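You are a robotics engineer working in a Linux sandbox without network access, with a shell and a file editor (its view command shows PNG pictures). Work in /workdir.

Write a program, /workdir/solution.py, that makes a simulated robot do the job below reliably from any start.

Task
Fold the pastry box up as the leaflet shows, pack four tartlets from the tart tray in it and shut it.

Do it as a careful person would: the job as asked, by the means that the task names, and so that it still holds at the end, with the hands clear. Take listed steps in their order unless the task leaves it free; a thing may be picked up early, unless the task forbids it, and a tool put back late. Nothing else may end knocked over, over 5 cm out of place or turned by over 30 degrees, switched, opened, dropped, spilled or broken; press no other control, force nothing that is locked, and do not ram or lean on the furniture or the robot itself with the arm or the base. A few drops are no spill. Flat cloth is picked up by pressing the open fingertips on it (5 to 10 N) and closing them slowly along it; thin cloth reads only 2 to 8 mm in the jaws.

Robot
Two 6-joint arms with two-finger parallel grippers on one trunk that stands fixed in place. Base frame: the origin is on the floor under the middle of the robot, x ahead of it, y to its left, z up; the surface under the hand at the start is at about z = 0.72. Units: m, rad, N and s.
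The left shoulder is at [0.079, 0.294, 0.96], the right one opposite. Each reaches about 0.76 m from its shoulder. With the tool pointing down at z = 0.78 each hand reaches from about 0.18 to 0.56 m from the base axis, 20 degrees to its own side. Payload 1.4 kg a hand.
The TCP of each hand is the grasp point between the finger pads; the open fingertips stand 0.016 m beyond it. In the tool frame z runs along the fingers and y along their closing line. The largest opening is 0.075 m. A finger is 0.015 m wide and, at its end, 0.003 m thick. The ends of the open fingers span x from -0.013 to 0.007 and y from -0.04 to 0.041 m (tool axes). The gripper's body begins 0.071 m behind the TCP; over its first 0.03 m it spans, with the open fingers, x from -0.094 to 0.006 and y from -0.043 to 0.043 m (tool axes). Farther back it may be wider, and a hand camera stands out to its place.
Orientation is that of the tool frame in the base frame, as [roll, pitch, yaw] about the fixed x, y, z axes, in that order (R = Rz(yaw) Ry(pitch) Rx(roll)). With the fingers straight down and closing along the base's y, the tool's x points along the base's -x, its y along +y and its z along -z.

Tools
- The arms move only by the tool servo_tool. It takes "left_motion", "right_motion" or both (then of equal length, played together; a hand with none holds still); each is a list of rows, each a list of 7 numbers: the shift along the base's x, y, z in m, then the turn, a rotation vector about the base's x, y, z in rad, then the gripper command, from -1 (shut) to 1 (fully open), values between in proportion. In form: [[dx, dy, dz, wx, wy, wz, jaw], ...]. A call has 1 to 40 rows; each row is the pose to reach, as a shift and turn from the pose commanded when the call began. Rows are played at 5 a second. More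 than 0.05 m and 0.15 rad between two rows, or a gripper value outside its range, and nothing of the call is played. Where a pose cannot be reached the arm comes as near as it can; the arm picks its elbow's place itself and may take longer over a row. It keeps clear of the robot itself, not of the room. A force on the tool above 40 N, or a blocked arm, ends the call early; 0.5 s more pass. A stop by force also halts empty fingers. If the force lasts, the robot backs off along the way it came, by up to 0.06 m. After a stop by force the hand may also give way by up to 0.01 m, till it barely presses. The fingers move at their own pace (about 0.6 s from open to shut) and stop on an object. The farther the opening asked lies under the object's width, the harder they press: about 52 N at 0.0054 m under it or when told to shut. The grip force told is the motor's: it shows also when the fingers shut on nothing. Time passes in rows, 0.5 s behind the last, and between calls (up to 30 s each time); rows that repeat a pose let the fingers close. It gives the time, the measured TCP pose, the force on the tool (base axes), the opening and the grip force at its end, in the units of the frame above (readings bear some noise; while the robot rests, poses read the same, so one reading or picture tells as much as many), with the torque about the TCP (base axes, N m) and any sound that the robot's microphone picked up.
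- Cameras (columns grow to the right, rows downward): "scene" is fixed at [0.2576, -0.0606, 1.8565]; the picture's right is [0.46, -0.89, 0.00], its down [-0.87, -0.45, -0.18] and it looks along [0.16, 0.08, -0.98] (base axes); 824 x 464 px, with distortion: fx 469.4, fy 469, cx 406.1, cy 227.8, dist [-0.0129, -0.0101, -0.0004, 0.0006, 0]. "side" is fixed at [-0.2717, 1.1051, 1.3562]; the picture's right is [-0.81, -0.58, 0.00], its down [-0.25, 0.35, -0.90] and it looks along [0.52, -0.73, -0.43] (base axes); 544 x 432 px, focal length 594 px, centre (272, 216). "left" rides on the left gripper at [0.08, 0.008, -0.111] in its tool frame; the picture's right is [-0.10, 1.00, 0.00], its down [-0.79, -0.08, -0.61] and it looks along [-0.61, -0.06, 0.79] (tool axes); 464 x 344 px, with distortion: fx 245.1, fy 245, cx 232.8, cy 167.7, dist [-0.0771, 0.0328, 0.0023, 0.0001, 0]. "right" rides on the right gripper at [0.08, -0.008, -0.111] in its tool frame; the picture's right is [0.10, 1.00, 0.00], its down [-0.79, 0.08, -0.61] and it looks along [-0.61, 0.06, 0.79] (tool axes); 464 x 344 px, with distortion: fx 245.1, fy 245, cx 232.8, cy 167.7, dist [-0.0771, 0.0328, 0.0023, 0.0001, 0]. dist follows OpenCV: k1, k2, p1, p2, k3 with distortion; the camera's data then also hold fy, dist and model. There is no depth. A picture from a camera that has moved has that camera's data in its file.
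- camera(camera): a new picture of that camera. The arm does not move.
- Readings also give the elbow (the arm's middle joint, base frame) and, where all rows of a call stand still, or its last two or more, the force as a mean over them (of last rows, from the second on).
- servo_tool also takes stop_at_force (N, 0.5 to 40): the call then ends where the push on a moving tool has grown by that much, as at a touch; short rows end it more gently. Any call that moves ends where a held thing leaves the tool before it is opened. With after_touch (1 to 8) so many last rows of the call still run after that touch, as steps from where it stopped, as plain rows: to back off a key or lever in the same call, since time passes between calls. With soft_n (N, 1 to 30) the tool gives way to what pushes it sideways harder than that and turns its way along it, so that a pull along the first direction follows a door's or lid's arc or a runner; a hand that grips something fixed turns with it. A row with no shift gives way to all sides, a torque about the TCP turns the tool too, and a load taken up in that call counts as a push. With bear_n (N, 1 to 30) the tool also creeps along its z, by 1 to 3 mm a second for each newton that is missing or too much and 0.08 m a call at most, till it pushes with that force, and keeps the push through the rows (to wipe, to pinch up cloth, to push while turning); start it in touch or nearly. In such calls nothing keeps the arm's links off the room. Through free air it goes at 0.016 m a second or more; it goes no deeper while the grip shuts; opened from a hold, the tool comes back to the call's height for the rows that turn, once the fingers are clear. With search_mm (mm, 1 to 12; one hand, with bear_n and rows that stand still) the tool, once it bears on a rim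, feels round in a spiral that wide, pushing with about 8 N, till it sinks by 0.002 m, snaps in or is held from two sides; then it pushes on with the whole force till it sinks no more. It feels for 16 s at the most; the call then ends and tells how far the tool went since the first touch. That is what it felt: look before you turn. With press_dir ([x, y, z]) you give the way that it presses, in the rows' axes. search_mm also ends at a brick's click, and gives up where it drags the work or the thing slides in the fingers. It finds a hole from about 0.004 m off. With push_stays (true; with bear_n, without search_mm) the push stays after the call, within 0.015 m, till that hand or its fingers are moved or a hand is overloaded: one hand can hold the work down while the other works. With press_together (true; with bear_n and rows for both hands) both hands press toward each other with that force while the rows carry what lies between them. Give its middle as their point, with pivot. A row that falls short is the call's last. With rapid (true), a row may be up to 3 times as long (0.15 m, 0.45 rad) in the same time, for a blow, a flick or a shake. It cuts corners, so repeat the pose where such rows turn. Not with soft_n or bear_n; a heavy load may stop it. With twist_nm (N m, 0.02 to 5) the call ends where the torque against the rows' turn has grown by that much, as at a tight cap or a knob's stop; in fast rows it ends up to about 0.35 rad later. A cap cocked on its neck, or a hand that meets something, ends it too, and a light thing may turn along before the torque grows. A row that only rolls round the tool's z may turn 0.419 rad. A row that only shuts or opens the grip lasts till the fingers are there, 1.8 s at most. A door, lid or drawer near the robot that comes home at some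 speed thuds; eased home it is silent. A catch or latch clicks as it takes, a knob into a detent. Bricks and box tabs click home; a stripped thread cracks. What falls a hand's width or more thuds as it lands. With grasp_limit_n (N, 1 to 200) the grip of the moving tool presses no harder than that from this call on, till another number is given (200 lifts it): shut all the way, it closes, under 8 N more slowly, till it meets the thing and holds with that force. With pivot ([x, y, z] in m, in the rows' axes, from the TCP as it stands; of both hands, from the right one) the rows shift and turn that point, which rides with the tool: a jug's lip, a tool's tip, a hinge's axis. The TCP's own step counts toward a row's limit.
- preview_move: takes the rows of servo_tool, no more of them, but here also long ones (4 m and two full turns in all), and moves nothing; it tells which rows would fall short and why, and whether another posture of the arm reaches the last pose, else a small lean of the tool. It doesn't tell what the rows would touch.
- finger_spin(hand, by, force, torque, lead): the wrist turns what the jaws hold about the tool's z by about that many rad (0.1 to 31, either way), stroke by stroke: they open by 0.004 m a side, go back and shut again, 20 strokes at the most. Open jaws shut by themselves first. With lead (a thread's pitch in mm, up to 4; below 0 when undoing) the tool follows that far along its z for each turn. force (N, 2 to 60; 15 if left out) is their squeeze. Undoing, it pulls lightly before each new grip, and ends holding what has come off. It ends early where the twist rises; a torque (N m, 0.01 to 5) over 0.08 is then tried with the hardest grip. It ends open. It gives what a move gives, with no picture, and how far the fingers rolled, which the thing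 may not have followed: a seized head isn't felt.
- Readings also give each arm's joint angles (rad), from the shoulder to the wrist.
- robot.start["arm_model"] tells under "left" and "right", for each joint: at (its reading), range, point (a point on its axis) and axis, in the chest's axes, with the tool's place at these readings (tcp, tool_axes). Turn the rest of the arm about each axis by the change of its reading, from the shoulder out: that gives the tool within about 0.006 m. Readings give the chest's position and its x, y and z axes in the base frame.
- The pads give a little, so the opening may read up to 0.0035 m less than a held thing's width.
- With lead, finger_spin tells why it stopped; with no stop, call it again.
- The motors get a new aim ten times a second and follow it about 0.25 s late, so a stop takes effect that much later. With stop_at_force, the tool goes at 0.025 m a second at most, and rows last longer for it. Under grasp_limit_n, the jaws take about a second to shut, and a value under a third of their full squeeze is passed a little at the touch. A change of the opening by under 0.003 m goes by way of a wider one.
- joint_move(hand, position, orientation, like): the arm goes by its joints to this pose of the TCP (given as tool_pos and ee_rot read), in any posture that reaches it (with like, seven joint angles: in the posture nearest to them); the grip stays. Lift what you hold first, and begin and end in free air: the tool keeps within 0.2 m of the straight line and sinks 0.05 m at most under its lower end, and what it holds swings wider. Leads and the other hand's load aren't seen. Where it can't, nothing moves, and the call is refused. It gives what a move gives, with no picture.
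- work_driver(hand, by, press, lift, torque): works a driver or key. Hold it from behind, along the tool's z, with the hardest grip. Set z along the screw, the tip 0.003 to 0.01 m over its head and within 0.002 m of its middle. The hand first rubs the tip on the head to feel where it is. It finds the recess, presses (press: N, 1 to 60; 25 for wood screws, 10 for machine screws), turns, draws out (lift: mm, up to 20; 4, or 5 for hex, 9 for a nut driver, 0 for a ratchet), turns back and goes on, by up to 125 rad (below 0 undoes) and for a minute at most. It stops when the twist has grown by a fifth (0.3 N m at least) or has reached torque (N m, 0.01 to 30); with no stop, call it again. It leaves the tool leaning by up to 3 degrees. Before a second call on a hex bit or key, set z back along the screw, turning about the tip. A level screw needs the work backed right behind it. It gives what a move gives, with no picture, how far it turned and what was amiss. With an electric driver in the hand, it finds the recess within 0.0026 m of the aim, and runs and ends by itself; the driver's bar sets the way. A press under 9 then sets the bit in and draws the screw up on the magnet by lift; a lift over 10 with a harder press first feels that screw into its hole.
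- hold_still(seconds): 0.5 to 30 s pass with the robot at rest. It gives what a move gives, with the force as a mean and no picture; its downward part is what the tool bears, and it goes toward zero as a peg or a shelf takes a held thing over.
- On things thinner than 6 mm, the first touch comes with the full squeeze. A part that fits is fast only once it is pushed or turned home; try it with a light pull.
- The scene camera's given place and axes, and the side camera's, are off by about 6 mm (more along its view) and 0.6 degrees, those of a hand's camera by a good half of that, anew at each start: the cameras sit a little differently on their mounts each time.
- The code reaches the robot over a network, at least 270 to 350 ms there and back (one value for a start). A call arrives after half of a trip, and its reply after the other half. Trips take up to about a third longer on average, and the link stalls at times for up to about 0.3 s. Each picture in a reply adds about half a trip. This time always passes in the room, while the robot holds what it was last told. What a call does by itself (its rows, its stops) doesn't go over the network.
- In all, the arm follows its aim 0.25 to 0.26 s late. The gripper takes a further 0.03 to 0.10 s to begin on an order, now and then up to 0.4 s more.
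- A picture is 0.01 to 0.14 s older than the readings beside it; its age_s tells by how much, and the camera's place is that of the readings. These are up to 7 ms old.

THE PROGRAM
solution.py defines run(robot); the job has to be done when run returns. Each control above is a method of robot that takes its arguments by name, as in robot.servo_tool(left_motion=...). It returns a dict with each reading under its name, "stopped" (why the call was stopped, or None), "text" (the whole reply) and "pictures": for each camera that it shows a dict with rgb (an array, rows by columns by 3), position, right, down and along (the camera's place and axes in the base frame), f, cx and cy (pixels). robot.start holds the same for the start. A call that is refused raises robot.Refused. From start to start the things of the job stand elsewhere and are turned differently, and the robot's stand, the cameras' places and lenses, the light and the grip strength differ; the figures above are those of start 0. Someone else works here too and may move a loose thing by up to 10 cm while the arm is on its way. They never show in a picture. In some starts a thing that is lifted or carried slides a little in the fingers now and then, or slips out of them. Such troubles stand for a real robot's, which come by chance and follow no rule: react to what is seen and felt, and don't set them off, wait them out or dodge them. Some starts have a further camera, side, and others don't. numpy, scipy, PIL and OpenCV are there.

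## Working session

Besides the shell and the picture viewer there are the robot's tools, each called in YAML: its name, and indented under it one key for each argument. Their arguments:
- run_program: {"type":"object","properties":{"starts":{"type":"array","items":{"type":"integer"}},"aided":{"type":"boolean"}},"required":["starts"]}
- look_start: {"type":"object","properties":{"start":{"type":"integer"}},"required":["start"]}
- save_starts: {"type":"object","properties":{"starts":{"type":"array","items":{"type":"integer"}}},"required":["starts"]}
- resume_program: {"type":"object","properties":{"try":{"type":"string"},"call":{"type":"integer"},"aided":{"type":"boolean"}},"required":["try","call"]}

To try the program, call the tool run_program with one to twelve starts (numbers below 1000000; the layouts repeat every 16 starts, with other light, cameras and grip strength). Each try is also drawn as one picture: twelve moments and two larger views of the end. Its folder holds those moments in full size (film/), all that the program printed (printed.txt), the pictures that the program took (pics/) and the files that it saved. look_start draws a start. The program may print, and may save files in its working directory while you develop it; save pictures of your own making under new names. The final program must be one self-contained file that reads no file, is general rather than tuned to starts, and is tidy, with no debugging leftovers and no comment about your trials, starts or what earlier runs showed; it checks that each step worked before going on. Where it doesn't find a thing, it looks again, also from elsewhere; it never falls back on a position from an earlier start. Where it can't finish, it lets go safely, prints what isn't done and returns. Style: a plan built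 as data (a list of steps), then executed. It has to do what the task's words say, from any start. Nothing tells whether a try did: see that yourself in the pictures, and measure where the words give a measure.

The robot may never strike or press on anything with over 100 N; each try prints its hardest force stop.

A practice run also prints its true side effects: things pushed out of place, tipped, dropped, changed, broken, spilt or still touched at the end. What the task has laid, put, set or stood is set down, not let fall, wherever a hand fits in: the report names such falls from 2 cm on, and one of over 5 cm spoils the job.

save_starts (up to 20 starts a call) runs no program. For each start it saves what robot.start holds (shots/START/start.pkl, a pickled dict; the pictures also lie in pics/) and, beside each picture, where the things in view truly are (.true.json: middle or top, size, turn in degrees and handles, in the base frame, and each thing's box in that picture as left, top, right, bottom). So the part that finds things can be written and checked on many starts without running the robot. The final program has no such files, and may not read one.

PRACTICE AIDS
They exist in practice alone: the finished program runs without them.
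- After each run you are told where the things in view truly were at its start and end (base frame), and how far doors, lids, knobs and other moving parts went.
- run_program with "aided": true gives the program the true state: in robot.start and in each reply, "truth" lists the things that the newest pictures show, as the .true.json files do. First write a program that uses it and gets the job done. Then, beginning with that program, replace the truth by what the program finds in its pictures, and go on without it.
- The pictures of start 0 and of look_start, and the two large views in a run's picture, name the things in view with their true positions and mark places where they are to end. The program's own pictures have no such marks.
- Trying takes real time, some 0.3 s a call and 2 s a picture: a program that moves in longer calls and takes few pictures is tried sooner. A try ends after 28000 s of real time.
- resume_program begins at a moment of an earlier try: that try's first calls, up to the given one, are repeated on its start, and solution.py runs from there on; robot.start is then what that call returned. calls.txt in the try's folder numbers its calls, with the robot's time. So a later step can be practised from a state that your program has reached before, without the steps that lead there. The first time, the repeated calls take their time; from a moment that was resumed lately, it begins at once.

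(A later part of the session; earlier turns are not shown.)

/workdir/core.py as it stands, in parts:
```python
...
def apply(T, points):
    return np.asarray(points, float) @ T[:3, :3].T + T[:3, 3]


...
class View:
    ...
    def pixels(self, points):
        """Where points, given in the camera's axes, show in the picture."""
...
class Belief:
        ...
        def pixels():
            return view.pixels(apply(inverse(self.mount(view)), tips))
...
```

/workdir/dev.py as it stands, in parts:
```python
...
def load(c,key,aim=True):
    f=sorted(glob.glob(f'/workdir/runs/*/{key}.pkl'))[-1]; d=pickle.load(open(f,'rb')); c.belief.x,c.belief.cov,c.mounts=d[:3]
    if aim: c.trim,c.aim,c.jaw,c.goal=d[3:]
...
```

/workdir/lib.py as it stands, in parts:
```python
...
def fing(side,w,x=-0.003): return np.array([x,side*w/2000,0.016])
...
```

```bash
cd /workdir && cat core.py && cat dev.py && cat solution.py
```

```text
from collections import namedtuple

import cv2
import numpy as np
from scipy.spatial.transform import Rotation

# Lengths are in mm and angles in degrees, except in the joint model and in the robot's calls.
TABLE = 720.0
CARD = 3.0
HANDS = ("left", "right")


class Failed(Exception):
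    """A step could not be done."""


# ------------------------------------------------------------------ poses (4 x 4 matrices)

def shift(x=0.0, y=0.0, z=0.0):
    T = np.eye(4)
    T[:3, 3] = x, y, z
    return T


def turn(x=0.0, y=0.0, z=0.0):
    """The turn by a rotation vector."""
    T = np.eye(4)
    T[:3, :3] = cv2.Rodrigues(np.radians([x, y, z]).astype(float))[0]
    return T


def inverse(T):
    return np.linalg.inv(T)


def apply(T, points):
    return np.asarray(points, float) @ T[:3, :3].T + T[:3, 3]


def turn_between(A, B):
    """The rotation vector that takes A's axes to B's."""
    return np.degrees(Rotation.from_matrix(B[:3, :3] @ A[:3, :3].T).as_rotvec())


def between(A, B, part):
    T = turn(*part * turn_between(A, B)) @ A
    T[:3, 3] = A[:3, 3] + part * (B[:3, 3] - A[:3, 3])
    return T


def unit(v):
    return v / (np.linalg.norm(v, axis=-1, keepdims=True) + 1e-12)


def sin(a):
    return np.sin(np.radians(a))


def cos(a):
    return np.cos(np.radians(a))


# ------------------------------------------------------------------ the arms

JOINT_LOW = np.degrees([-2.583, -1.536, 0.035, -1.536, 0.035, -2.059])
JOINT_HIGH = np.degrees([3.019, 2.059, 3.054, 1.536, 3.107, 2.059])
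STIFFNESS = np.array([80, 80, 80, 10, 10, 10.0])  # N m / rad
FLANGE = np.array([44.0, 0.0, 166.3])
UPPER_ARM, FOREARM, WRIST = 264.0, 252.2, 74.0


def shoulder(hand):
    return np.array([60.0, 300.0 if hand == "left" else -300.0, 960.0])


def joints(hand, T):
    """The joint angles for a tool pose, and how far the arm is stretched."""
    w = apply(T, -FLANGE) - shoulder(hand)
    azimuth = np.degrees(np.arctan2(w[1], w[0]))
    Q = turn(z=-azimuth) @ T
    out = np.degrees(np.arctan2(Q[0, 2], -Q[2, 2]))
    side = np.degrees(np.arcsin(np.clip(Q[1, 2], -1, 1)))
    r, v = np.hypot(w[0], w[1]) - 20 - WRIST * sin(out), w[2] + WRIST * cos(out)
    stretch = np.hypot(r, v)
    bend = np.degrees(np.arccos(np.clip(
        (stretch ** 2 - UPPER_ARM ** 2 - FOREARM ** 2) / (2 * UPPER_ARM * FOREARM), -1, 1)))
    lift = np.degrees(np.arctan2(r, v) - np.arctan2(FOREARM * sin(bend), UPPER_ARM + FOREARM * cos(bend)))
    elbow = bend + 13.76
    M = (turn(y=-out) @ turn(x=side) @ turn(y=180)).T[:3, :3] @ Q[:3, :3]
    roll = np.degrees(np.arctan2(M[1, 0], M[0, 0]))
    return np.array([azimuth, lift, elbow, 180 - lift - elbow - out, 90 + side, roll]), stretch


def links(hand, q):
    """The frames of the upper arm, forearm, wrist, hand and tool."""
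    upper = shift(*shoulder(hand)) @ turn(z=q[0]) @ shift(20) @ turn(y=q[1])
    fore = upper @ shift(z=UPPER_ARM) @ turn(y=q[2] - 90)
    wrist = fore @ shift(245, 0, 60) @ turn(y=q[3] - 90)
    palm = wrist @ shift(z=-WRIST) @ turn(x=q[4] - 90)
    return upper, fore, wrist, palm, palm @ turn(y=180) @ turn(z=q[5]) @ shift(*FLANGE)


def margin(hand, T):
    """How far a pose lies within the arm's range: below 0 it is out of reach."""
    q, stretch = joints(hand, T)
    return min((q - JOINT_LOW).min() - 2, (JOINT_HIGH - q).min() - 2, (508 - stretch) / 2)


def pushing(hand, T, force, point):
    """The pose to command so that the soft arm, standing at T, exerts a force at a point of the tool."""
    q = joints(hand, T)[0]
    tips = [apply(links(hand, q + dq)[-1], point) for dq in np.r_[[np.zeros(6)], 0.01 * np.eye(6)]]
    torque = (tips[1:] - tips[0]) / np.radians(0.01) / 1000 @ force
    return links(hand, q + np.degrees(torque / STIFFNESS))[-1] @ inverse(links(hand, q)[-1]) @ T


def loads(hand, q):
    """The weight's torque on the shoulder, elbow and two wrist joints, each near 1 at its largest."""
    upper, fore, wrist, palm, tool = links(hand, q)
    mass = apply(tool, [-40, 0, -110])

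    def lever(frame, axis, point):
        return np.cross(point - frame[:3, 3], [0, 0, -1]) @ frame[:3, axis]
    return np.array([(0.5 * lever(upper, 1, fore[:3, 3]) + 0.5 * lever(upper, 1, mass)) / 300,
                     (0.5 * lever(fore, 1, wrist[:3, 3]) + 0.5 * lever(fore, 1, mass)) / 250,
                     lever(wrist, 1, mass) / 100, lever(palm, 0, mass) / 50])


# ------------------------------------------------------------------ the blank
# Box frame: the origin is under the middle of the bottom, y points to the lid and z up.

def mirrored(outline):
    return [(-x, y) for x, y in outline][::-1]


def symmetric(half):
    return half + mirrored(half)


SIDE = [(81.5, -83), (118.5, -83), (118.5, 83), (81.5, 83)]
FRONT_EAR = [(84.5, -83), (84.5, -130), (106, -130), (117.5, -110), (117.5, -83)]
BACK_EAR = [(84.5, 83), (117.5, 83), (117.5, 107), (106, 127), (84.5, 127)]
WING = [(76.5, 128), (88, 135), (105, 160), (105, 268), (76.5, 279)]
PANELS = {  # name: parent, a point of the crease, its axis, outline
    "base": (None, None, None, symmetric([(81.5, -86.5), (81.5, 86.5)])),
    "RS": ("base", (81.5, 0), (0, -1), SIDE),
    "LS": ("base", (-81.5, 0), (0, 1), mirrored(SIDE)),
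    "RFE": ("RS", (0, -83), (-1, 0), FRONT_EAR),
    "LFE": ("LS", (0, -83), (-1, 0), mirrored(FRONT_EAR)),
    "RBE": ("RS", (0, 83), (1, 0), BACK_EAR),
    "LBE": ("LS", (0, 83), (1, 0), mirrored(BACK_EAR)),
    "FW": ("base", (0, -86.5), (-1, 0), symmetric([(82, -123.5), (82, -86.5)])),
    "WT": ("FW", (0, -123.5), (-1, 0), symmetric([(78, -130.5), (78, -123.5)])),
    "IW": ("WT", (0, -130.5), (-1, 0), symmetric([(77, -166), (78, -130.5)])),
    "BW": ("base", (0, 86.5), (1, 0), symmetric([(81, 86.5), (81, 123.5)])),
    "LID": ("BW", (0, 123.5), (1, 0), symmetric([(76.5, 123.5), (76.5, 286)])),
    "RW": ("LID", (76.5, 0), (0, -1), WING),
    "LW": ("LID", (-76.5, 0), (0, 1), mirrored(WING)),
    "TUCK": ("LID", (0, 286), (1, 0), symmetric([(72, 286), (60, 315)])),
}
NAMES = list(PANELS)
CREASES = NAMES[1:]
OUTLINES = [np.array(PANELS[name][3], float) for name in NAMES]


def panel_frames(angles):
    """For each panel, the pose that takes its points from the flat blank to the folded one."""
    frames = [np.eye(4)]
    for name, angle in zip(CREASES, angles):
        parent, point, axis, _ = PANELS[name]
        frames.append(frames[NAMES.index(parent)] @ shift(*point, CARD / 2) @ turn(*angle * np.array(axis))
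                      @ shift(-point[0], -point[1], -CARD / 2))
    return np.array(frames)


def on_panels(frames, panel, points):
    return np.einsum("nij,nj->ni", frames[panel, :3, :3], points) + frames[panel, :3, 3]


def rim_samples():
    rows = []
    for k, outline in enumerate(OUTLINES):
        for a, b in zip(outline, np.roll(outline, -1, 0)):
            count = max(1, int(np.linalg.norm(b - a) / 4))
            rows += [[k, *(a + (b - a) * (i + 0.5) / count), 0, *unit(b - a), 0] for i in range(count)]
    rows = np.array(rows)
    return rows[:, 0].astype(int), rows[:, 1:4], rows[:, 4:7]


RIM_PANEL, RIM_POINT, RIM_ALONG = rim_samples()
RIM_OUT = np.cross(RIM_ALONG, [0, 0, 1])
FACE_POINT = 0.7 * RIM_POINT + 0.3 * np.array([[*o.mean(0), 0] for o in OUTLINES])[RIM_PANEL]


def first_hit(frames, eye, rays):
    """The distance at which each ray meets the card, and the panel that it meets (-1: none)."""
    nearest, which = np.full(len(rays), np.inf), np.full(len(rays), -1)
    for k, outline in enumerate(OUTLINES):
        e, v = apply(inverse(frames[k]), eye), rays @ frames[k, :3, :3]
        sides = np.roll(outline, -1, 0) - outline
        for z in (0, CARD):
            s = (z - e[2]) / np.where(abs(v[:, 2]) < 1e-9, 1e-9, v[:, 2])
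            q = (e[:2] + s[:, None] * v[:, :2])[:, None] - outline
            hit = (q[..., 1] * sides[:, 0] >= q[..., 0] * sides[:, 1]).all(1) & (s > 0) & (s < nearest)
            nearest[hit], which[hit] = s[hit], k
    return nearest, which


# ------------------------------------------------------------------ pictures

class View:
    """A picture with its camera's data, and the tool's read pose if a hand carries the camera."""

    def __init__(self, camera, picture, tool=None):
        self.camera, self.tool, self.rgb = camera, tool, picture["rgb"]
        self.size = np.array(self.rgb.shape[1::-1])
        self.focal = np.array([picture["f"], picture.get("fy", picture["f"])])
        self.centre = np.array([picture["cx"], picture["cy"]])
        self.dist = np.array(picture.get("dist", np.zeros(5)), float)
        self.pose = shift(*1000 * np.array(picture["position"]))
        u, _, vt = np.linalg.svd(np.array([picture["right"], picture["down"], picture["along"]]).T)
        self.pose[:3, :3] = u @ vt
        self.smooth = cv2.GaussianBlur(self.rgb.astype(np.float32), (0, 0), 0.7)
        log = np.log(self.smooth + 4)
        self.red, self.yellow = log[..., 0] - log[..., 1], log[..., 1] - log[..., 2]

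    def pixels(self, points):
        """Where points, given in the camera's axes, show in the picture."""
        x, y = np.moveaxis(points[..., :2] / np.maximum(points[..., 2:], 1), -1, 0)
        k1, k2, p1, p2, k3 = self.dist
        r = np.minimum(x * x + y * y, 2.0)
        g = 1 + k1 * r + k2 * r ** 2 + k3 * r ** 3
        return np.stack([x * g + 2 * p1 * x * y + p2 * (r + 2 * x * x),
                         y * g + 2 * p2 * x * y + p1 * (r + 2 * y * y)], -1) * self.focal + self.centre

    def shows(self, points, border=4):
        uv = self.pixels(points)
        return (uv > border).all(-1) & (uv < self.size - 1 - border).all(-1) & (points[..., 2] > 20)


def sample(image, uv):
    uv = uv.astype(np.float32)
    return cv2.remap(image, uv[..., 0], uv[..., 1], cv2.INTER_LINEAR, borderValue=0)


def card_map(view, frames):
    """+1 on card, -1 on the background, 0 where a dark hand hides it; frames are in the camera's axes."""
    points = on_panels(frames, RIM_PANEL, FACE_POINT)
    u, v = view.pixels(points[view.shows(points)]).round().astype(int).T
    red, warm, green = view.red, view.red + view.yellow, view.smooth[..., 1]
    seed = (warm[v, u] > 0.25) & (red[v, u] > 0.04) & (green[v, u] > 20)
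    if seed.sum() < 10:
        return np.zeros_like(red)
    red0, warm0, green0 = (np.median(m[v[seed], u[seed]]) for m in (red, warm, green))
    card = np.clip(np.minimum.reduce([(red - red0 + 0.09) / 0.05, (warm - warm0 + 0.24) / 0.12,
                                      (red0 + 0.25 - red) / 0.07]), -1, 1)
    dark = np.clip((0.72 * green0 - green) / (0.12 * green0), 0, 1)
    return np.where(card < 0, card * (1 - dark), card).astype(np.float32)


def silhouette(view, frames):
    """The card's outline against the background: panels, points on them, pixels and outward normals."""
    eye = np.array([inverse(F)[:3, 3] for F in frames])[RIM_PANEL]
    points = RIM_POINT.copy()
    points[:, 2] = np.where((((eye - points) * RIM_OUT).sum(1) > 0) == (eye[:, 2] > CARD / 2), 0, CARD)
    X = on_panels(frames, RIM_PANEL, points)
    along, out = (on_panels(frames, RIM_PANEL, points + d) - X for d in (RIM_ALONG, RIM_OUT))
    side = unit(np.cross(X, along))
    side *= np.sign((side * out).sum(1))[:, None]
    uv = view.pixels(X)
    normal = unit(view.pixels(X + 0.1 * along) - uv)[:, ::-1] * [1, -1]
    normal *= np.sign(((view.pixels(X + 0.1 * side) - uv) * normal).sum(1))[:, None]
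    keep = np.flatnonzero(view.shows(X))
    for gap in (1.5, 4):
        keep = keep[first_hit(frames, np.zeros(3), unit(X[keep]) + side[keep] * gap / view.focal[0])[1] < 0]
    return RIM_PANEL[keep], points[keep], uv[keep], normal[keep]


def find_edges(card, uv, normal, reach):
    """The step from card to background along each normal: its pixel, whether found, whether in view."""
    steps = np.arange(-reach - 4, reach + 4.1, 0.5)
    profile = sample(card, uv[:, None] + steps[:, None] * normal[:, None])
    total = np.c_[np.zeros(len(uv)), np.cumsum(profile, 1)]
    j = np.arange(8, len(steps) - 8)
    inner, outer = (total[:, j] - total[:, j - 8]) / 8, (total[:, j + 9] - total[:, j + 1]) / 8
    best = np.arange(len(uv)), (inner - outer - 0.3 * (steps[j] / reach) ** 2).argmax(1)
    return (uv + steps[j][best[1]][:, None] * normal, (inner[best] > 0.3) & (outer[best] < -0.3),
            abs(profile).mean(1) > 0.6)


def coarse_shift(view, card, frames, reach=80):
    """The shift in the picture that best lays the model over the card map."""
    step = 4
    u, v = np.meshgrid(*(np.arange(-reach, n + reach, step) for n in view.size))
    rays = np.c_[(np.c_[u.ravel(), v.ravel()] - view.centre) / view.focal, np.ones(u.size)]
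    inside = (first_hit(frames, np.zeros(3), rays)[1] >= 0).reshape(u.shape).astype(np.float32)
    model = 2 * inside - cv2.dilate(inside, np.ones((15, 15)))
    score = cv2.matchTemplate(model, np.ascontiguousarray(card[::step, ::step]), cv2.TM_CCORR)
    return reach - step * np.array(cv2.minMaxLoc(score)[3])


def find_fingertip(view, uv, half=16, zoom=4):
    """The pixel of a dark fingertip near uv, or None if it doesn't stand out."""
    u, v = np.round(uv).astype(int)
    grey = cv2.GaussianBlur(view.rgb[v - half:v + half, u - half:u + half].astype(np.float32).mean(2), (0, 0), 0.5)
    grey = cv2.resize(grey, None, fx=zoom, fy=zoom, interpolation=cv2.INTER_CUBIC)
    dark, light = np.percentile(grey[-6 * zoom:], 10), np.percentile(grey[:half * zoom], 40)
    if light < 1.6 * dark or np.percentile(grey[:4 * zoom], 3) < (dark + light) / 2:
        return None
    labels = cv2.connectedComponents((grey < (dark + light) / 2).astype(np.uint8))[1]
    y, x = np.nonzero(labels == np.bincount(labels[-1], minlength=2)[1:].argmax() + 1)
    top = y < y.min() + 2.5 * zoom
    return (np.array([x[top].mean(), y[top].mean()]) + 0.5) / zoom - 0.5 + [u - half, v - half]


# ------------------------------------------------------------------ what is known

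class Belief:
    """A Kalman filter over the errors of arms and cameras, the box's pose and its creases' angles."""

    PARTS = {  # name: mean, standard deviation
        **{hand + " joints": ([0] * 6, [2, 1.5, 2, 2.5, 2, 2.5]) for hand in HANDS},
        **{hand + " sag": ([0.9, 1.5, 0.5, 0.3], [0.8, 0.8, 0.6, 0.5]) for hand in HANDS},
        **{hand: ([0] * 6, [2.5] * 3 + [0.35] * 3) for hand in HANDS},
        "scene": ([0] * 6, [6, 6, 9] + [0.6] * 3),
        "play": ([0] * 6, [0.15, 0.1, 0.1, 0.2, 0.3, 0.3]),
        "box": ([0] * 3, [8, 8, 3]),
        **{name: ([0], [0.2]) for name in CREASES},
    }

    def __init__(self):
        ends = np.cumsum([len(mean) for mean, _ in self.PARTS.values()])
        self.at = {name: np.arange(end - len(part[0]), end) for (name, part), end in zip(self.PARTS.items(), ends)}
        self.x = np.concatenate([mean for mean, _ in self.PARTS.values()]).astype(float)
        self.cov = np.diag(np.concatenate([spread for _, spread in self.PARTS.values()]) ** 2)

    def __getitem__(self, name):
        return self.x[self.at[name]].squeeze()[()]
< truncated lines 340-404 >
...lse
        prior = self.x.copy()
        for _ in range(2):
            cov = self.correct(prior, [view.camera], lambda: (pixels() - found).ravel(), 1.2, 15)
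        self.cov = cov
        return True

    def see_box(self, view, wide=False):
        """Fit the card's outline to a picture. Returns the share of it that fits; a poor fit is dropped."""
        prior, names = self.x.copy(), [view.camera, "box"] + CREASES
        if view.tool is not None:
            names += [view.camera + " joints", view.camera + " sag", "play"]

        def frames():
            return inverse(self.eye(view)) @ self.panels()
        card, share = card_map(view, frames()), 0.0
        if wide:
            panel, points, uv, _ = silhouette(view, frames())
            aim = uv + coarse_shift(view, card, frames())
            for _ in range(2 if len(uv) else 0):
                self.correct(prior, names, lambda: (view.pixels(on_panels(frames(), panel, points)) - aim).ravel(), 30, 99)
        for reach in (30, 20, 20, 12, 8, 5, 3) if wide else (20, 12, 8, 5, 3):
            panel, points, uv, normal = silhouette(view, frames())
            if len(uv) < 15:
                break
            edge, found, in_view = find_edges(card, uv, normal, reach)
            if found.sum() < 15:
                break

            def residuals():
                return ((view.pixels(on_panels(frames(), panel, points)) - edge) * normal).sum(1)[found]
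            for _ in range(2):
                cov = self.correct(prior, names, residuals, max(2.0, 0.4 * reach), max(1.2, 0.3 * reach))
        else:
            share = (abs(residuals()) < 1.5).sum() / max((in_view | found).sum(), 25)
        self.debug = dict(play=self["play"].copy(), n=len(uv), found=int(found.sum()) if len(uv) >= 15 else 0, eye=self.eye(view))
        if share < 0.5:
            self.x = prior
        else:
            self.cov = cov
            self.expect("play", *self.PARTS["play"])
            if view.tool is not None:
                self.loosen(view.camera + " joints", 0.06)
        return share


# ------------------------------------------------------------------ driving the robot

def finger(side, opening, x=0.0):
    """The end of a finger's inner face in the tool frame; side is the sign of its y."""
    return np.array([x, side * opening / 2, 16.0])


def tool(at, heading, roll=0.0, pitch=0.0, point=finger(0, 0)):
    """The tool pose that puts one of its points at a place.

    The camera's side faces the heading; the top leans by roll to the tool's +y and by pitch to the camera's side.
    """
    return shift(*at) @ turn(z=heading) @ turn(x=roll) @ turn(y=pitch) @ turn(x=180) @ shift(*-point)


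# A leg of a path ends at a pose, with an opening (None: as before) and a force exerted at a tool point.
Leg = namedtuple("Leg", "pose jaw push point", defaults=(None, (0, 0, 0), (0, 0, 16)))


class Cell:
    """The robot and what is known of the room. Poses are true ones, in the box frame."""

    def __init__(self, robot):
        self.robot, self.reply, self.belief = robot, robot.start, Belief()
        self.aim = {hand: self.reading(hand) for hand in HANDS}
        self.mounts = {hand: inverse(self.aim[hand]) @ View(hand, robot.start["pictures"][hand]).pose
                       for hand in HANDS if hand in robot.start["pictures"]}
        self.trim = {hand: np.zeros(6) for hand in HANDS}
        self.goal = {hand: None for hand in HANDS}
        self.jaw = {hand: min(75.0, self.opening(hand)) for hand in HANDS}

    def reading(self, hand):
        T = shift(*1000 * np.array(self.reply[hand + "_tool_pos"]))
        T[:3, :3] = Rotation.from_euler("xyz", self.reply[hand + "_ee_rot"]).as_matrix()
        return T

    def opening(self, hand):
        return 1000 * self.reply[hand + "_gripper_width"]

    def force(self, hand):
        return np.array(self.reply[hand + "_contact_force"]) @ self.belief.box()[:3, :3]

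    def pose(self, hand):
        return inverse(self.belief.box()) @ self.belief.true(hand, self.reading(hand))

    def command(self, hand, leg):
        box = self.belief.box()
        read = pushing(hand, self.belief.read(hand, box @ leg.pose), box[:3, :3] @ leg.push, leg.point)
        T = turn(*self.trim[hand][3:]) @ read
        T[:3, 3] = read[:3, 3] + self.trim[hand][:3]
        return T

    def move(self, speed=150, **paths):
        """Play the hands' paths together, leg by leg. Returns whether they ran to their ends."""
        options = {key: paths.pop(key) for key in list(paths) if key not in HANDS}
        rows = {hand: [] for hand in paths}
        last = {hand: (self.aim[hand], self.jaw[hand]) for hand in paths}
        for i in range(max(map(len, paths.values()))):
            ends = {}
            for hand, path in paths.items():
                leg = path[min(i, len(path) - 1)]
                leg = self.goal[hand] = Leg(*leg) if isinstance(leg, tuple) else Leg(leg)
                ends[hand] = self.command(hand, leg), last[hand][1] if leg.jaw is None else leg.jaw
            count = 1 + int(max(max(np.linalg.norm((ends[h][0] - last[h][0])[:3, 3]) * 5 / speed,
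                                    np.linalg.norm(turn_between(last[h][0], ends[h][0])) / min(8, 2 + speed / 12))
                                for h in paths))
            for hand in paths:
                (A, a), (B, b) = last[hand], ends[hand]
                rows[hand] += [(between(A, B, k / count), a + (b - a) * k / count) for k in range(1, count + 1)]
            last = ends
        for first in range(0, len(rows[hand]), 40):
            if not self.play({hand: rows[hand][first:first + 40] for hand in rows}, options):
                return False
        return True

    def play(self, rows, options):
        motions = {hand + "_motion": [[*map(float, (T - self.aim[hand])[:3, 3] / 1000),
                                       *map(float, np.radians(turn_between(self.aim[hand], T))),
                                       float(np.clip(jaw / 37.5 - 1, -1, 1))] for T, jaw in rows[hand]]
                   for hand in rows}
        self.reply = self.robot.servo_tool(**motions, **options)
        done = not self.reply["stopped"] and "out of reach" not in self.reply["text"]
        for hand in rows:
            self.aim[hand], self.jaw[hand] = rows[hand][-1]
            if not done:
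                self.aim[hand], self.trim[hand] = self.reading(hand), np.zeros(6)
        return done

    def lag(self, hand):
        """How far the tool falls short of its goal: shift and turn in the room's axes."""
        want, has = self.belief.read(hand, self.belief.box() @ self.goal[hand].pose), self.reading(hand)
        return np.r_[(want - has)[:3, 3], turn_between(has, want)]

    def settle(self, *hands, within=1.2):
        """Trim the commands of hands in free air till they are at their goals."""
        for _ in range(3):
            off = [h for h in hands if np.linalg.norm(self.lag(h)[:3]) > within or np.linalg.norm(self.lag(h)[3:]) > 1.5]
            if not off:
                return
            for hand in off:
                self.trim[hand] = np.clip(self.trim[hand] + self.lag(hand), -12, 12)
            self.move(**{hand: [self.goal[hand]] for hand in off})

    def view(self, camera):
        """A new picture, taken at rest."""
        for _ in range(3):
            self.reply = {**self.reply, **self.robot.camera(camera=camera)}
            view = View(camera, self.reply["pictures"][camera])
            if camera in HANDS:
                view.tool = view.pose @ inverse(self.mounts[camera])
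            if view.tool is None or np.linalg.norm((view.tool - self.reading(camera))[:3, 3]) < 1.5:
                break
            self.reply = self.robot.hold_still(seconds=0.5)
        return view
import pickle,os,glob
from core import *
np.set_printoptions(precision=1,suppress=True,linewidth=220)
SH={'left side':'LS','right side':'RS','left front ear':'LFE','right front ear':'RFE','left back ear':'LBE','right back ear':'RBE','front wall':'FW','wall top':'WT','inner wall':'IW','back wall':'BW','lid':'LID','left lid wing':'LW','right lid wing':'RW','lid flap':'TUCK'}
f1=lambda v:' '.join('%.1f'%x for x in v)
f0=lambda v:' '.join('%.0f'%x for x in v)
LOG=[]
def truth(c):
    ang={}; box=None
    for t in c.reply.get('truth') or []:
        if t['name']=='pastry box': box=t
        elif 'now' in t and 'pastry' in t['name']: k=t['name'][11:]; ang[SH.get(k,k)]=t['now']
    return box,ang
def say(c,tag,*hands,pt=None):
    box,ang=truth(c); s=tag
    for h in hands:
        p=finger(0,0) if pt is None else pt
        LOG.append((h,c.aim[h],c.reading(h),c.reply[h+'_contact_force'],c.reply[h+'_ft_torque'],tag)); pickle.dump(LOG,open('log.pkl','wb'))
        s+=f" | {h[0]} {f1(apply(c.pose(h),p))} F {f0(c.force(h))} w{c.opening(h):.1f}"
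        if c.reply[h+'_grip_force']>1.5: s+=f" g{c.reply[h+'_grip_force']:.0f}"
    if box: s+=f" | box {f0(apply(inverse(c.belief.box()),1000*np.array(box['centre'])))} y{(box['yaw']-c.belief['box'][2]+180)%360-180:.0f} t{box['tilt']:.0f}"
    s+=' '+' '.join(f'{k}{v:.0f}' for k,v in ang.items() if abs(v)>0.9)
    snd=[l for l in c.reply['text'].split('\n') if not l.startswith(('left_','right_','time_s','chest','left joints','right joints','Pictures','pictures'))]
    print(s,c.reply['stopped'] or '',' '.join(snd).replace('approached as far as the arm can','')[:130])
    if 'out of reach' in c.reply['text'] and not getattr(c,'lax',0): raise SystemExit
def from_truth(c,box=True,spread=(8,8,3)):
    b,ang=truth(c)
    if box and b: c.belief.expect('box',[b['centre'][0]*1e3,b['centre'][1]*1e3,b['yaw']],spread)
    for k,v in ang.items(): c.belief.expect(k,v,0.3 if abs(v)<1 else 1)
def draw(c,view,name,sc=2):
    im=view.rgb[:,:,::-1]; im=(255*np.clip(im/np.percentile(im,99.5),0,1)**0.75).astype(np.uint8); im=cv2.resize(im,None,fx=sc,fy=sc,interpolation=cv2.INTER_CUBIC)
    F=inverse(c.belief.eye(view))@c.belief.panels()
    for p in view.pixels(on_panels(F,RIM_PANEL,RIM_POINT+[0,0,1.5])):
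        if abs(p).max()<2000: cv2.circle(im,tuple(((p+.5)*sc-.5).round().astype(int)),1,(255,0,0),-1)
    cv2.imwrite(name+'.png',im)
def look(c,h,wide=False,quiet=False):
    v=c.view(h); a=apply(c.pose(h),finger(0,0)) if h in HANDS else np.zeros(3)
    s=c.belief.see_box(v,wide)
    if not quiet: print('  look',h,'%.2f'%s,c.belief.debug['found'],'innov',f1(apply(c.pose(h),finger(0,0))-a) if h in HANDS else '','box',c.belief['box'])
    return v
def save(c,key): pickle.dump((c.belief.x,c.belief.cov,c.mounts,c.trim,c.aim,c.jaw,c.goal),open(f'{key}.pkl','wb'))
def load(c,key,aim=True):
    f=sorted(glob.glob(f'/workdir/runs/*/{key}.pkl'))[-1]; d=pickle.load(open(f,'rb')); c.belief.x,c.belief.cov,c.mounts=d[:3]
    if aim: c.trim,c.aim,c.jaw,c.goal=d[3:]
def natural(c,h,p):
    d=apply(inverse(c.belief.box()),shoulder(h))-p
    return np.degrees(np.arctan2(d[1],d[0]))
def reachable(c,h,p,heading,need=4):
    "least outward lean"
    a=natural(c,h,np.array(p,float))
    for lean in range(0,50,5):
        T=shift(*p)@turn(-lean*sin(a),lean*cos(a),0)@tool([0,0,0],heading)
        if margin(h,c.belief.box()@T)>need: break
    return T
def park(c,h):
    return inverse(c.belief.box())@tool([300,400 if h=='left' else -330,900],180)
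def calibrate(c):
    from_truth(c)
    c.move(right=[(park(c,'right'),75)])
    for h,views in (('left',[([0,0,150],180),([0,60,110],110),([0,-60,90],215),([-30,-40,50],150)]),('right',[([0,0,150],215),([0,-60,90],265),([0,-70,90],160),([20,-70,50],215)])):
        got=False
        for i,(p,head) in enumerate(views):
            T=reachable(c,h,p,head)
            c.move(**{h:[(T,75),T,T]},speed=200); v=c.view(h)
            if not got: got=c.belief.see_fingers(v,c.opening(h))
            a=apply(c.pose(h),finger(0,0)); s=c.belief.see_box(v,wide=i<2)
            print('cal',h[0],'%.2f'%s,c.belief.debug['found'],'innov',f1(apply(c.pose(h),finger(0,0))-a),got,'lag',c.lag(h))
        c.move(**{h:[park(c,h)]},speed=200)

def leaning(c,h,p,heading,lean,point=finger(0,0)):
    a=natural(c,h,np.array(p,float))
    return shift(*p)@turn(-lean*sin(a),lean*cos(a),0)@tool([0,0,0],heading,point=point)

_y=np.load('/workdir/col.npy')
def balls(h,T,j):
    F=list(links(h,joints(h,T)[0])); F[-1]=T; x=_y; P=[];R=[]
    def add(k,a,b,r,n,r2=None):
        u=np.linspace(0,1,n)[:,None]; P.append(apply(F[k],(1-u)*np.array(a)+u*np.array(b))); R.append(r+u[:,0]*((r if r2 is None else r2)-r))
    for s in(-1,1): add(4,[0,s*(j/2+3),8],[-40,s*(j/2+25),-55],8,4,8)
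    add(4,[x[8],-50,-85],[x[8],50,-85],8,4)
    add(4,[x[12],-x[13],x[14]],[x[12],x[13],x[14]],x[15],4)
    add(4,[-44,0,x[16]],[-44,0,x[17]],x[18],3)
    add(4,[x[19],0,x[20]],[x[21],0,x[22]],x[23],3,x[24])
    add(2,[x[25],0,x[26]],[x[27],0,x[28]],x[29],3,x[30])
    add(1,[30,0,50],[225,0,62],45,6,30)
    return np.concatenate(P),np.concatenate(R)
def arm_gap(A,B,ja=0,jb=0):
    P,R=balls('left',A,ja);Q,S=balls('right',B,jb); return (np.linalg.norm(P[:,None]-Q,axis=2)-R[:,None]-S).min()
def body_gap(h,T,j=0):
    P,R=balls(h,T,j); q=np.abs(P-[-200,0,788])-[364,450,88]
    return (np.linalg.norm(np.maximum(q,0),axis=1)+np.minimum(q.max(1),0)-R).min()
import sys; sys.path.insert(0,'/workdir')
from dev import *
def run(robot):
    c=Cell(robot); load(c,'cal6',False); h='left'
    # finger shape, seen by the other hand
    c.move(left=[(tool([-60,-10,110],180),40)],right=[(leaning(c,'right',[-80,-170,60],250,48),75)]); c.settle('left','right'); 
    vs=[(c.view('right'),c.pose('left'))]
    c.move(left=[tool([-60,-10,110],100)]); vs.append((c.view('right'),c.pose('left')))
    pickle.dump([(v,inverse(c.belief.eye(v))@c.belief.box()@T) for v,T in vs],open('fing.pkl','wb'))
    c.move(right=[park(c,'right')])
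    def T(x,z,lean,w,y=30): return tool([x,y,z],90,lean,point=finger(1,w))
    def ang(): return truth(c)[1].get('LS',0)
    for Pz,N,w0,lean0 in ((22,12,56,-4),(22,20,56,-4),(22,0,56,-4),(28,0,56,-4),(15,0,56,-4),(22,0,56,-7),(22,0,70,-3),(22,8,56,-4)):
        P=(0,0,-Pz); x0=-124+w0; w=w0-5.5
        c.move(left=[(T(x0,40,lean0,w0),w0)],grasp_limit_n=200)
        c.belief.loosen('box',[10,10,3]); look(c,h,quiet=True)
        c.move(left=[T(x0,12,lean0,w0)]); c.settle(h)
        c.move(left=[T(x0,3,lean0,w0),(T(x0,2,lean0,w0),w0,P)],speed=60)
        print(Pz,N,w0,lean0,'start',ang())
        if N:
            c.move(left=[(T(x0,2,lean0,w),0,P)]*3,speed=40,grasp_limit_n=N); say(c,f'  close',h,pt=finger(1,c.opening(h)))
            c.move(left=[(T(x0,2,5,w),0,P,finger(1,w))],speed=200)
        else:
            c.move(left=[(T(x0,2,lean0,w),w-3,P)],speed=40); say(c,f'  close',h,pt=finger(1,c.opening(h)))
            c.move(left=[(T(x0-2,2,5,w-2),w-7,P,finger(1,w))],speed=200)
        say(c,f'  roll {turn_between(tool([0,0,0],90),c.pose(h))[1]:.1f}',h,pt=finger(1,c.opening(h)))
        c.reply=robot.hold_still(seconds=1.5); print('   then',ang())
        c.move(left=[(T(x0,6,5,w0),w0),T(x0,30,0,w0)],speed=80)
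```

```bash
cd /workdir && sed -n 335,410p core.py
```

```text
        self.cov = np.diag(np.concatenate([spread for _, spread in self.PARTS.values()]) ** 2)

    def __getitem__(self, name):
        return self.x[self.at[name]].squeeze()[()]

    def spread(self, name):
        return np.sqrt(np.diag(self.cov)[self.at[name]]).squeeze()[()]

    def expect(self, name, value, spread):
        """Replace what is known of a part."""
        i = self.at[name]
        self.x[i], self.cov[i], self.cov[:, i] = value, 0, 0
        self.cov[i, i] = np.square(spread)

    def loosen(self, name, spread):
        self.cov[self.at[name], self.at[name]] += np.square(spread)

    def box(self):
        x, y, yaw = self["box"]
        return shift(x, y, TABLE) @ turn(z=yaw)

    def panels(self):
        return self.box() @ panel_frames(self.x[-len(CREASES):])

    def true(self, hand, read):
        """Where a tool truly is that reads this pose."""
        q = joints(hand, read)[0]
        error = self[hand + " joints"] + self["play"] + np.r_[0, self[hand + " sag"] * loads(hand, q), 0]
        return links(hand, q + error)[-1] @ inverse(links(hand, q)[-1]) @ read

    def read(self, hand, true):
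        """What a tool reads that truly is at this pose."""
        read = true
        for _ in range(4):
            read = read @ inverse(self.true(hand, read)) @ true
        return read

    def mount(self, view):
        """The camera's pose on its tool or, for a fixed one, in the room."""
        error = self[view.camera]
        pose = view.pose if view.tool is None else inverse(view.tool) @ view.pose
        return pose @ shift(*error[:3]) @ turn(*error[3:])

    def eye(self, view):
        return self.mount(view) if view.tool is None else self.true(view.camera, view.tool) @ self.mount(view)

    def correct(self, prior, names, residuals, noise, scale):
        """One step of an iterated, robust update from the prior state; returns the covariance after it."""
        index = np.concatenate([self.at[name] for name in names])
        e, slopes = residuals(), []
        for i in index:
            self.x[i] += 0.01
            slopes.append((residuals() - e) / 0.01)
            self.x[i] -= 0.01
        J = np.array(slopes).T
        weighted = J.T / (1 + (e / scale) ** 2) ** 2 / noise ** 2
        gain = self.cov[:, index] @ np.linalg.inv(np.eye(len(index)) + weighted @ J @ self.cov[np.ix_(index, index)])
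        self.x = prior - gain @ weighted @ (e - J @ (self.x - prior)[index])
        return self.cov - gain @ weighted @ J @ self.cov[index]

    def see_fingers(self, view, opening):
        """Learn from the fingertips in a hand's picture how its camera sits."""
        tips = np.array([[5, side * (opening / 2 + 2.4), 16] for side in (-1, 1)])

        def pixels():
            return view.pixels(apply(inverse(self.mount(view)), tips))
        found = [find_fingertip(view, uv) for uv in pixels()]
        if any(uv is None for uv in found):
            return False
        prior = self.x.copy()
        for _ in range(2):
            cov = self.correct(prior, [view.camera], lambda: (pixels() - found).ravel(), 1.2, 15)
        self.cov = cov
        return True

    def see_box(self, view, wide=False):
```

run_program:
  starts: [6]
  aided: true

```text
start 6: the program ran to its end; ended at 140 s after 88 calls; force stops 0; side effects: none; picture: runs/038_start6/film.png
truly, at the start (base frame, m): pastry box middle [0.465, 0.142, 0.721], turned -3.0 degrees; tartlet middle [0.422, -0.109, 0.733], turned -98.0 degrees; pastry box inside top [0.465, 0.144, 0.723], turned -3.0 degrees; tartlet middle [0.499, -0.111, 0.733], turned -75.0 degrees; tartlet middle [0.649, -0.132, 0.733], turned -29.0 degrees; tartlet middle [0.573, -0.13, 0.733], turned -52.0 degrees; pastry box left front ear middle [0.359, 0.042, 0.721], turned to 0.0 degrees (shut 90.0, open 0.0); pastry box left side middle [0.365, 0.148, 0.721], turned to 0.0 degrees (shut 90.0, open 0.0); pastry box inner wall middle [0.456, -0.006, 0.721], turned to 0.0 degrees (shut 90.0, open 0.0); pastry box wall top middle [0.457, 0.015, 0.721], turned to 0.0 degrees (shut 90.0, open 0.0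); pastry box left back ear middle [0.371, 0.252, 0.721], turned to 0.0 degrees (shut 90.0, open 0.0); tart tray middle [0.536, -0.12, 0.724], turned -98.0 degrees; pastry box front wall middle [0.459, 0.037, 0.721], turned to -0.0 degrees (shut 90.0, open 0.0); pastry box back wall middle [0.47, 0.247, 0.721], turned to -0.0 degrees (shut 90.0, open 0.0); hopper lid middle [0.46, -0.407, 0.736], turned -90.0 degrees; pastry box right front ear middle [0.558, 0.031, 0.721], turned to 0.0 degrees (shut 90.0, open 0.0)
truly, at the end (base frame, m): pastry box middle [0.459, 0.146, 0.721], turned -3.0 degrees; tartlet middle [0.422, -0.109, 0.733], turned -98.0 degrees; pastry box inside top [0.459, 0.148, 0.723], turned -3.0 degrees; tartlet middle [0.499, -0.111, 0.733], turned -75.0 degrees; tartlet middle [0.649, -0.132, 0.733], turned -29.0 degrees; tartlet middle [0.573, -0.13, 0.733], turned -52.0 degrees; pastry box left side middle [0.359, 0.152, 0.722], turned to 1.2 degrees (shut 90.0, open 0.0); pastry box left back ear middle [0.365, 0.256, 0.722], turned to 0.4 degrees (shut 90.0, open 0.0); pastry box back wall middle [0.465, 0.251, 0.722], turned to 0.0 degrees (shut 90.0, open 0.0); pastry box left front ear middle [0.353, 0.046, 0.722], turned to 0.0 degrees (shut 90.0, open 0.0); pastry box front wall middle [0.453, 0.041, 0.722], turned to 0.3 degrees (shut 90.0, open 0.0); pastry box left lid wing middle [0.38, 0.359, 0.722], turned to 0.1 degrees (shut 90.0, open 0.0); pastry box wall top middle [0.452, 0.019, 0.722], turned to -0.0 degrees (shut 90.0, open 0.0); pastry box right side middle [0.559, 0.141, 0.722], turned to 0.1 degrees (shut 90.0, open 0.0); pastry box lid middle [0.47, 0.351, 0.722], turned to -0.0 degrees (shut 90.0, open 0.0);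 pastry box inner wall middle [0.45, -0.002, 0.722], turned to -0.0 degrees (shut 90.0, open 0.0)
truly, parts that move: pastry box left front ear turns from 90 (shut) to 0 (open) degrees: 0 at the start, 0 to 0 on the way, 0 at the end; pastry box left side turns from 90 (shut) to 0 (open) degrees: 0 at the start, 0 to 11.8 on the way, 1.2 at the end; pastry box inner wall turns from 90 (shut) to 0 (open) degrees: 0 at the start, 0 to 0 on the way, -0 at the end; pastry box wall top turns from 90 (shut) to 0 (open) degrees: 0 at the start, 0 to 0 on the way, -0 at the end; pastry box left back ear turns from 90 (shut) to 0 (open) degrees: 0 at the start, 0 to 0.4 on the way, 0.4 at the end; pastry box front wall turns from 90 (shut) to 0 (open) degrees: -0 at the start, -0 to 0.4 on the way, 0.3 at the end; pastry box back wall turns from 90 (shut) to 0 (open) degrees: -0 at the start, -0 to 0.2 on the way, 0 at the end; pastry box right front ear turns from 90 (shut) to 0 (open) degrees: 0 at the start, 0 to 0 on the way, 0 at the end
22 12 56 -4 start 0.0
  close | l -75.8 29.5 -2.6 F -0 -2 20 w47.5 g15 | box 9 -8 1 y-2 t0   
  roll 6.1 | l -75.8 30.4 -2.9 F -1 0 18 w46.9 g13 | box 9 -8 1 y-2 t0 LS12  
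   then 11.8
22 20 56 -4 start 0.1
  close | l -76.5 29.7 -3.0 F -1 -1 20 w47.4 g16 | box 10 -6 1 y-2 t0   
  roll 6.2 | l -75.8 30.1 -3.4 F 1 -1 20 w46.9 g17 | box 10 -6 1 y-2 t0 LS12  
   then 11.8
22 0 56 -4 start 0.1
  close | l -78.1 29.3 -2.7 F -0 0 19 w48.1 | box 11 -6 1 y-2 t0   
  roll 5.8 | l -78.3 30.0 -2.9 F -1 -2 18 w45.1 g7 | box 10 -6 1 y-2 t0 LS11  
   then 10.6
28 0 56 -4 start 0.1
  close | l -78.0 29.8 -4.5 F -1 -1 24 w48.0 | box 11 -7 1 y-2 t0   
  roll 6.8 | l -78.7 30.8 -5.1 F 1 -0 22 w46.3 g14 | box 11 -7 1 y-2 t0 LS11  
   then 11.2
15 0 56 -4 start 0.1
  close | l -76.0 28.8 -1.6 F 0 0 12 w47.2 | box 11 -6 1 y-2 t0   
  roll 5.4 | l -76.3 30.1 -1.7 F 0 1 12 w43.0 | box 11 -6 1 y-2 t0   
   then 0.2
22 0 56 -7 start 0.2
  close | l -80.5 27.6 -1.6 F 2 -1 21 w47.3 | box 14 -6 1 y-2 t0   
  roll 5.4 | l -77.2 28.5 -3.1 F 0 -1 18 w44.1 | box 13 -6 1 y-2 t0 LS2  
   then 1.5
22 0 70 -3 start 1.4
  close | l -63.0 27.9 -3.2 F -1 -0 21 w62.0 g3 | box 10 -7 1 y-1 t0 LS1  
  roll 5.4 | l -62.4 28.5 -3.7 F -1 -1 20 w57.7 | box 12 -7 1 y-1 t0   
   then 0.7
22 8 56 -4 start 0.7
  close | l -80.6 29.7 -3.3 F 1 -1 19 w44.3 g15 | box 11 -7 1 y-2 t0   
  roll 5.8 | l -86.5 28.9 -2.9 F 2 -1 15 w25.4 | box 8 -7 1 y-2 t0 LS1  
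   then 1.2
```

```bash
cd /workdir && ls runs/038_start6 runs/038_start6/pics | head -40; cat show.py; python3 - <<'E'
import pickle,sys
sys.path.insert(0,'/workdir')
from dev import *
d=pickle.load(open('runs/038_start6/fing.pkl','rb'))
ims=[]
for v,T in d:
    im=v.rgb[:,:,::-1]; im=(255*np.clip(im/np.percentile(im,99.5),0,1)**0.55).astype(np.uint8)
    sc=3
    im=cv2.resize(im,None,fx=sc,fy=sc,interpolation=cv2.INTER_CUBIC)
    for z in range(16,-80,-10):
        for s in (-1,1):
            p=v.pixels(apply(T,[0,s*20,z])); cv2.circle(im,tuple(((p+.5)*sc-.5).round().astype(int)),2,(0,0,255),-1)
    print(T)
    ims.append(im)
cv2.imwrite('v/a.png',np.vstack(ims)[::1])
E
```

```text
runs/038_start6:
calls.txt
film
film.png
fing.pkl
log.pkl
pics
printed.txt
solution.py

runs/038_start6/pics:
000_left.json
000_left.png
000_right.json
000_right.png
000_scene.json
000_scene.png
000_side.json
000_side.png
006_right.json
006_right.png
008_right.json
008_right.png
012_left.json
012_left.png
022_left.json
022_left.png
033_left.json
033_left.png
047_left.json
047_left.png
049_left.json
049_left.png
063_left.json
063_left.png
065_left.json
065_left.png
077_left.json
077_left.png
079_left.json
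import cv2,numpy as np,sys,glob,os
# show.py run pattern cols scale [x0 y0 x1 y1]
run=sys.argv[1]; run=sorted(glob.glob('/workdir/runs/*'))[-1] if run=='-' else glob.glob(f'/workdir/runs/{int(run):03d}_*')[0]
fs=[]
for pat in sys.argv[2].split(','): fs+=sorted(glob.glob(f'{run}/pics/*{pat}*.png'))
if os.environ.get('N'): fs=eval('fs['+os.environ['N']+']')
cols=int(sys.argv[3]); sc=float(sys.argv[4]); crop=[int(a) for a in sys.argv[5:9]]
ims=[]
for f in fs:
    i=cv2.imread(f)
    if crop: i=i[crop[1]:crop[3],crop[0]:crop[2]]
    i=cv2.resize(i,None,fx=sc,fy=sc,interpolation=cv2.INTER_CUBIC if sc>1 else cv2.INTER_AREA)
    i=(255*np.clip(i/np.percentile(i,99.5),0,1)**0.75).astype(np.uint8)
    cv2.putText(i,os.path.basename(f)[:-4],(3,14),0,0.45,(0,255,255),1); ims.append(i)
h=max(i.shape[0] for i in ims); w=max(i.shape[1] for i in ims)
M=np.zeros(((len(ims)+cols-1)//cols*h,min(cols,len(ims))*w,3),np.uint8)
for k,i in enumerate(ims): M[k//cols*h:k//cols*h+i.shape[0],k%cols*w:k%cols*w+i.shape[1]]=i
cv2.imwrite('/workdir/v/a.png',M); print(len(ims),M.shape)
[[  0.8   0.4   0.4  15.2]
 [  0.3   0.3  -0.9  86.6]
 [ -0.4   0.9   0.1 281.2]
 [  0.    0.    0.    1. ]]
[[  0.5  -0.8   0.4  18. ]
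 [  0.3  -0.2  -0.9  84.9]
 [  0.8   0.6   0.1 282.6]
 [  0.    0.    0.    1. ]]
```

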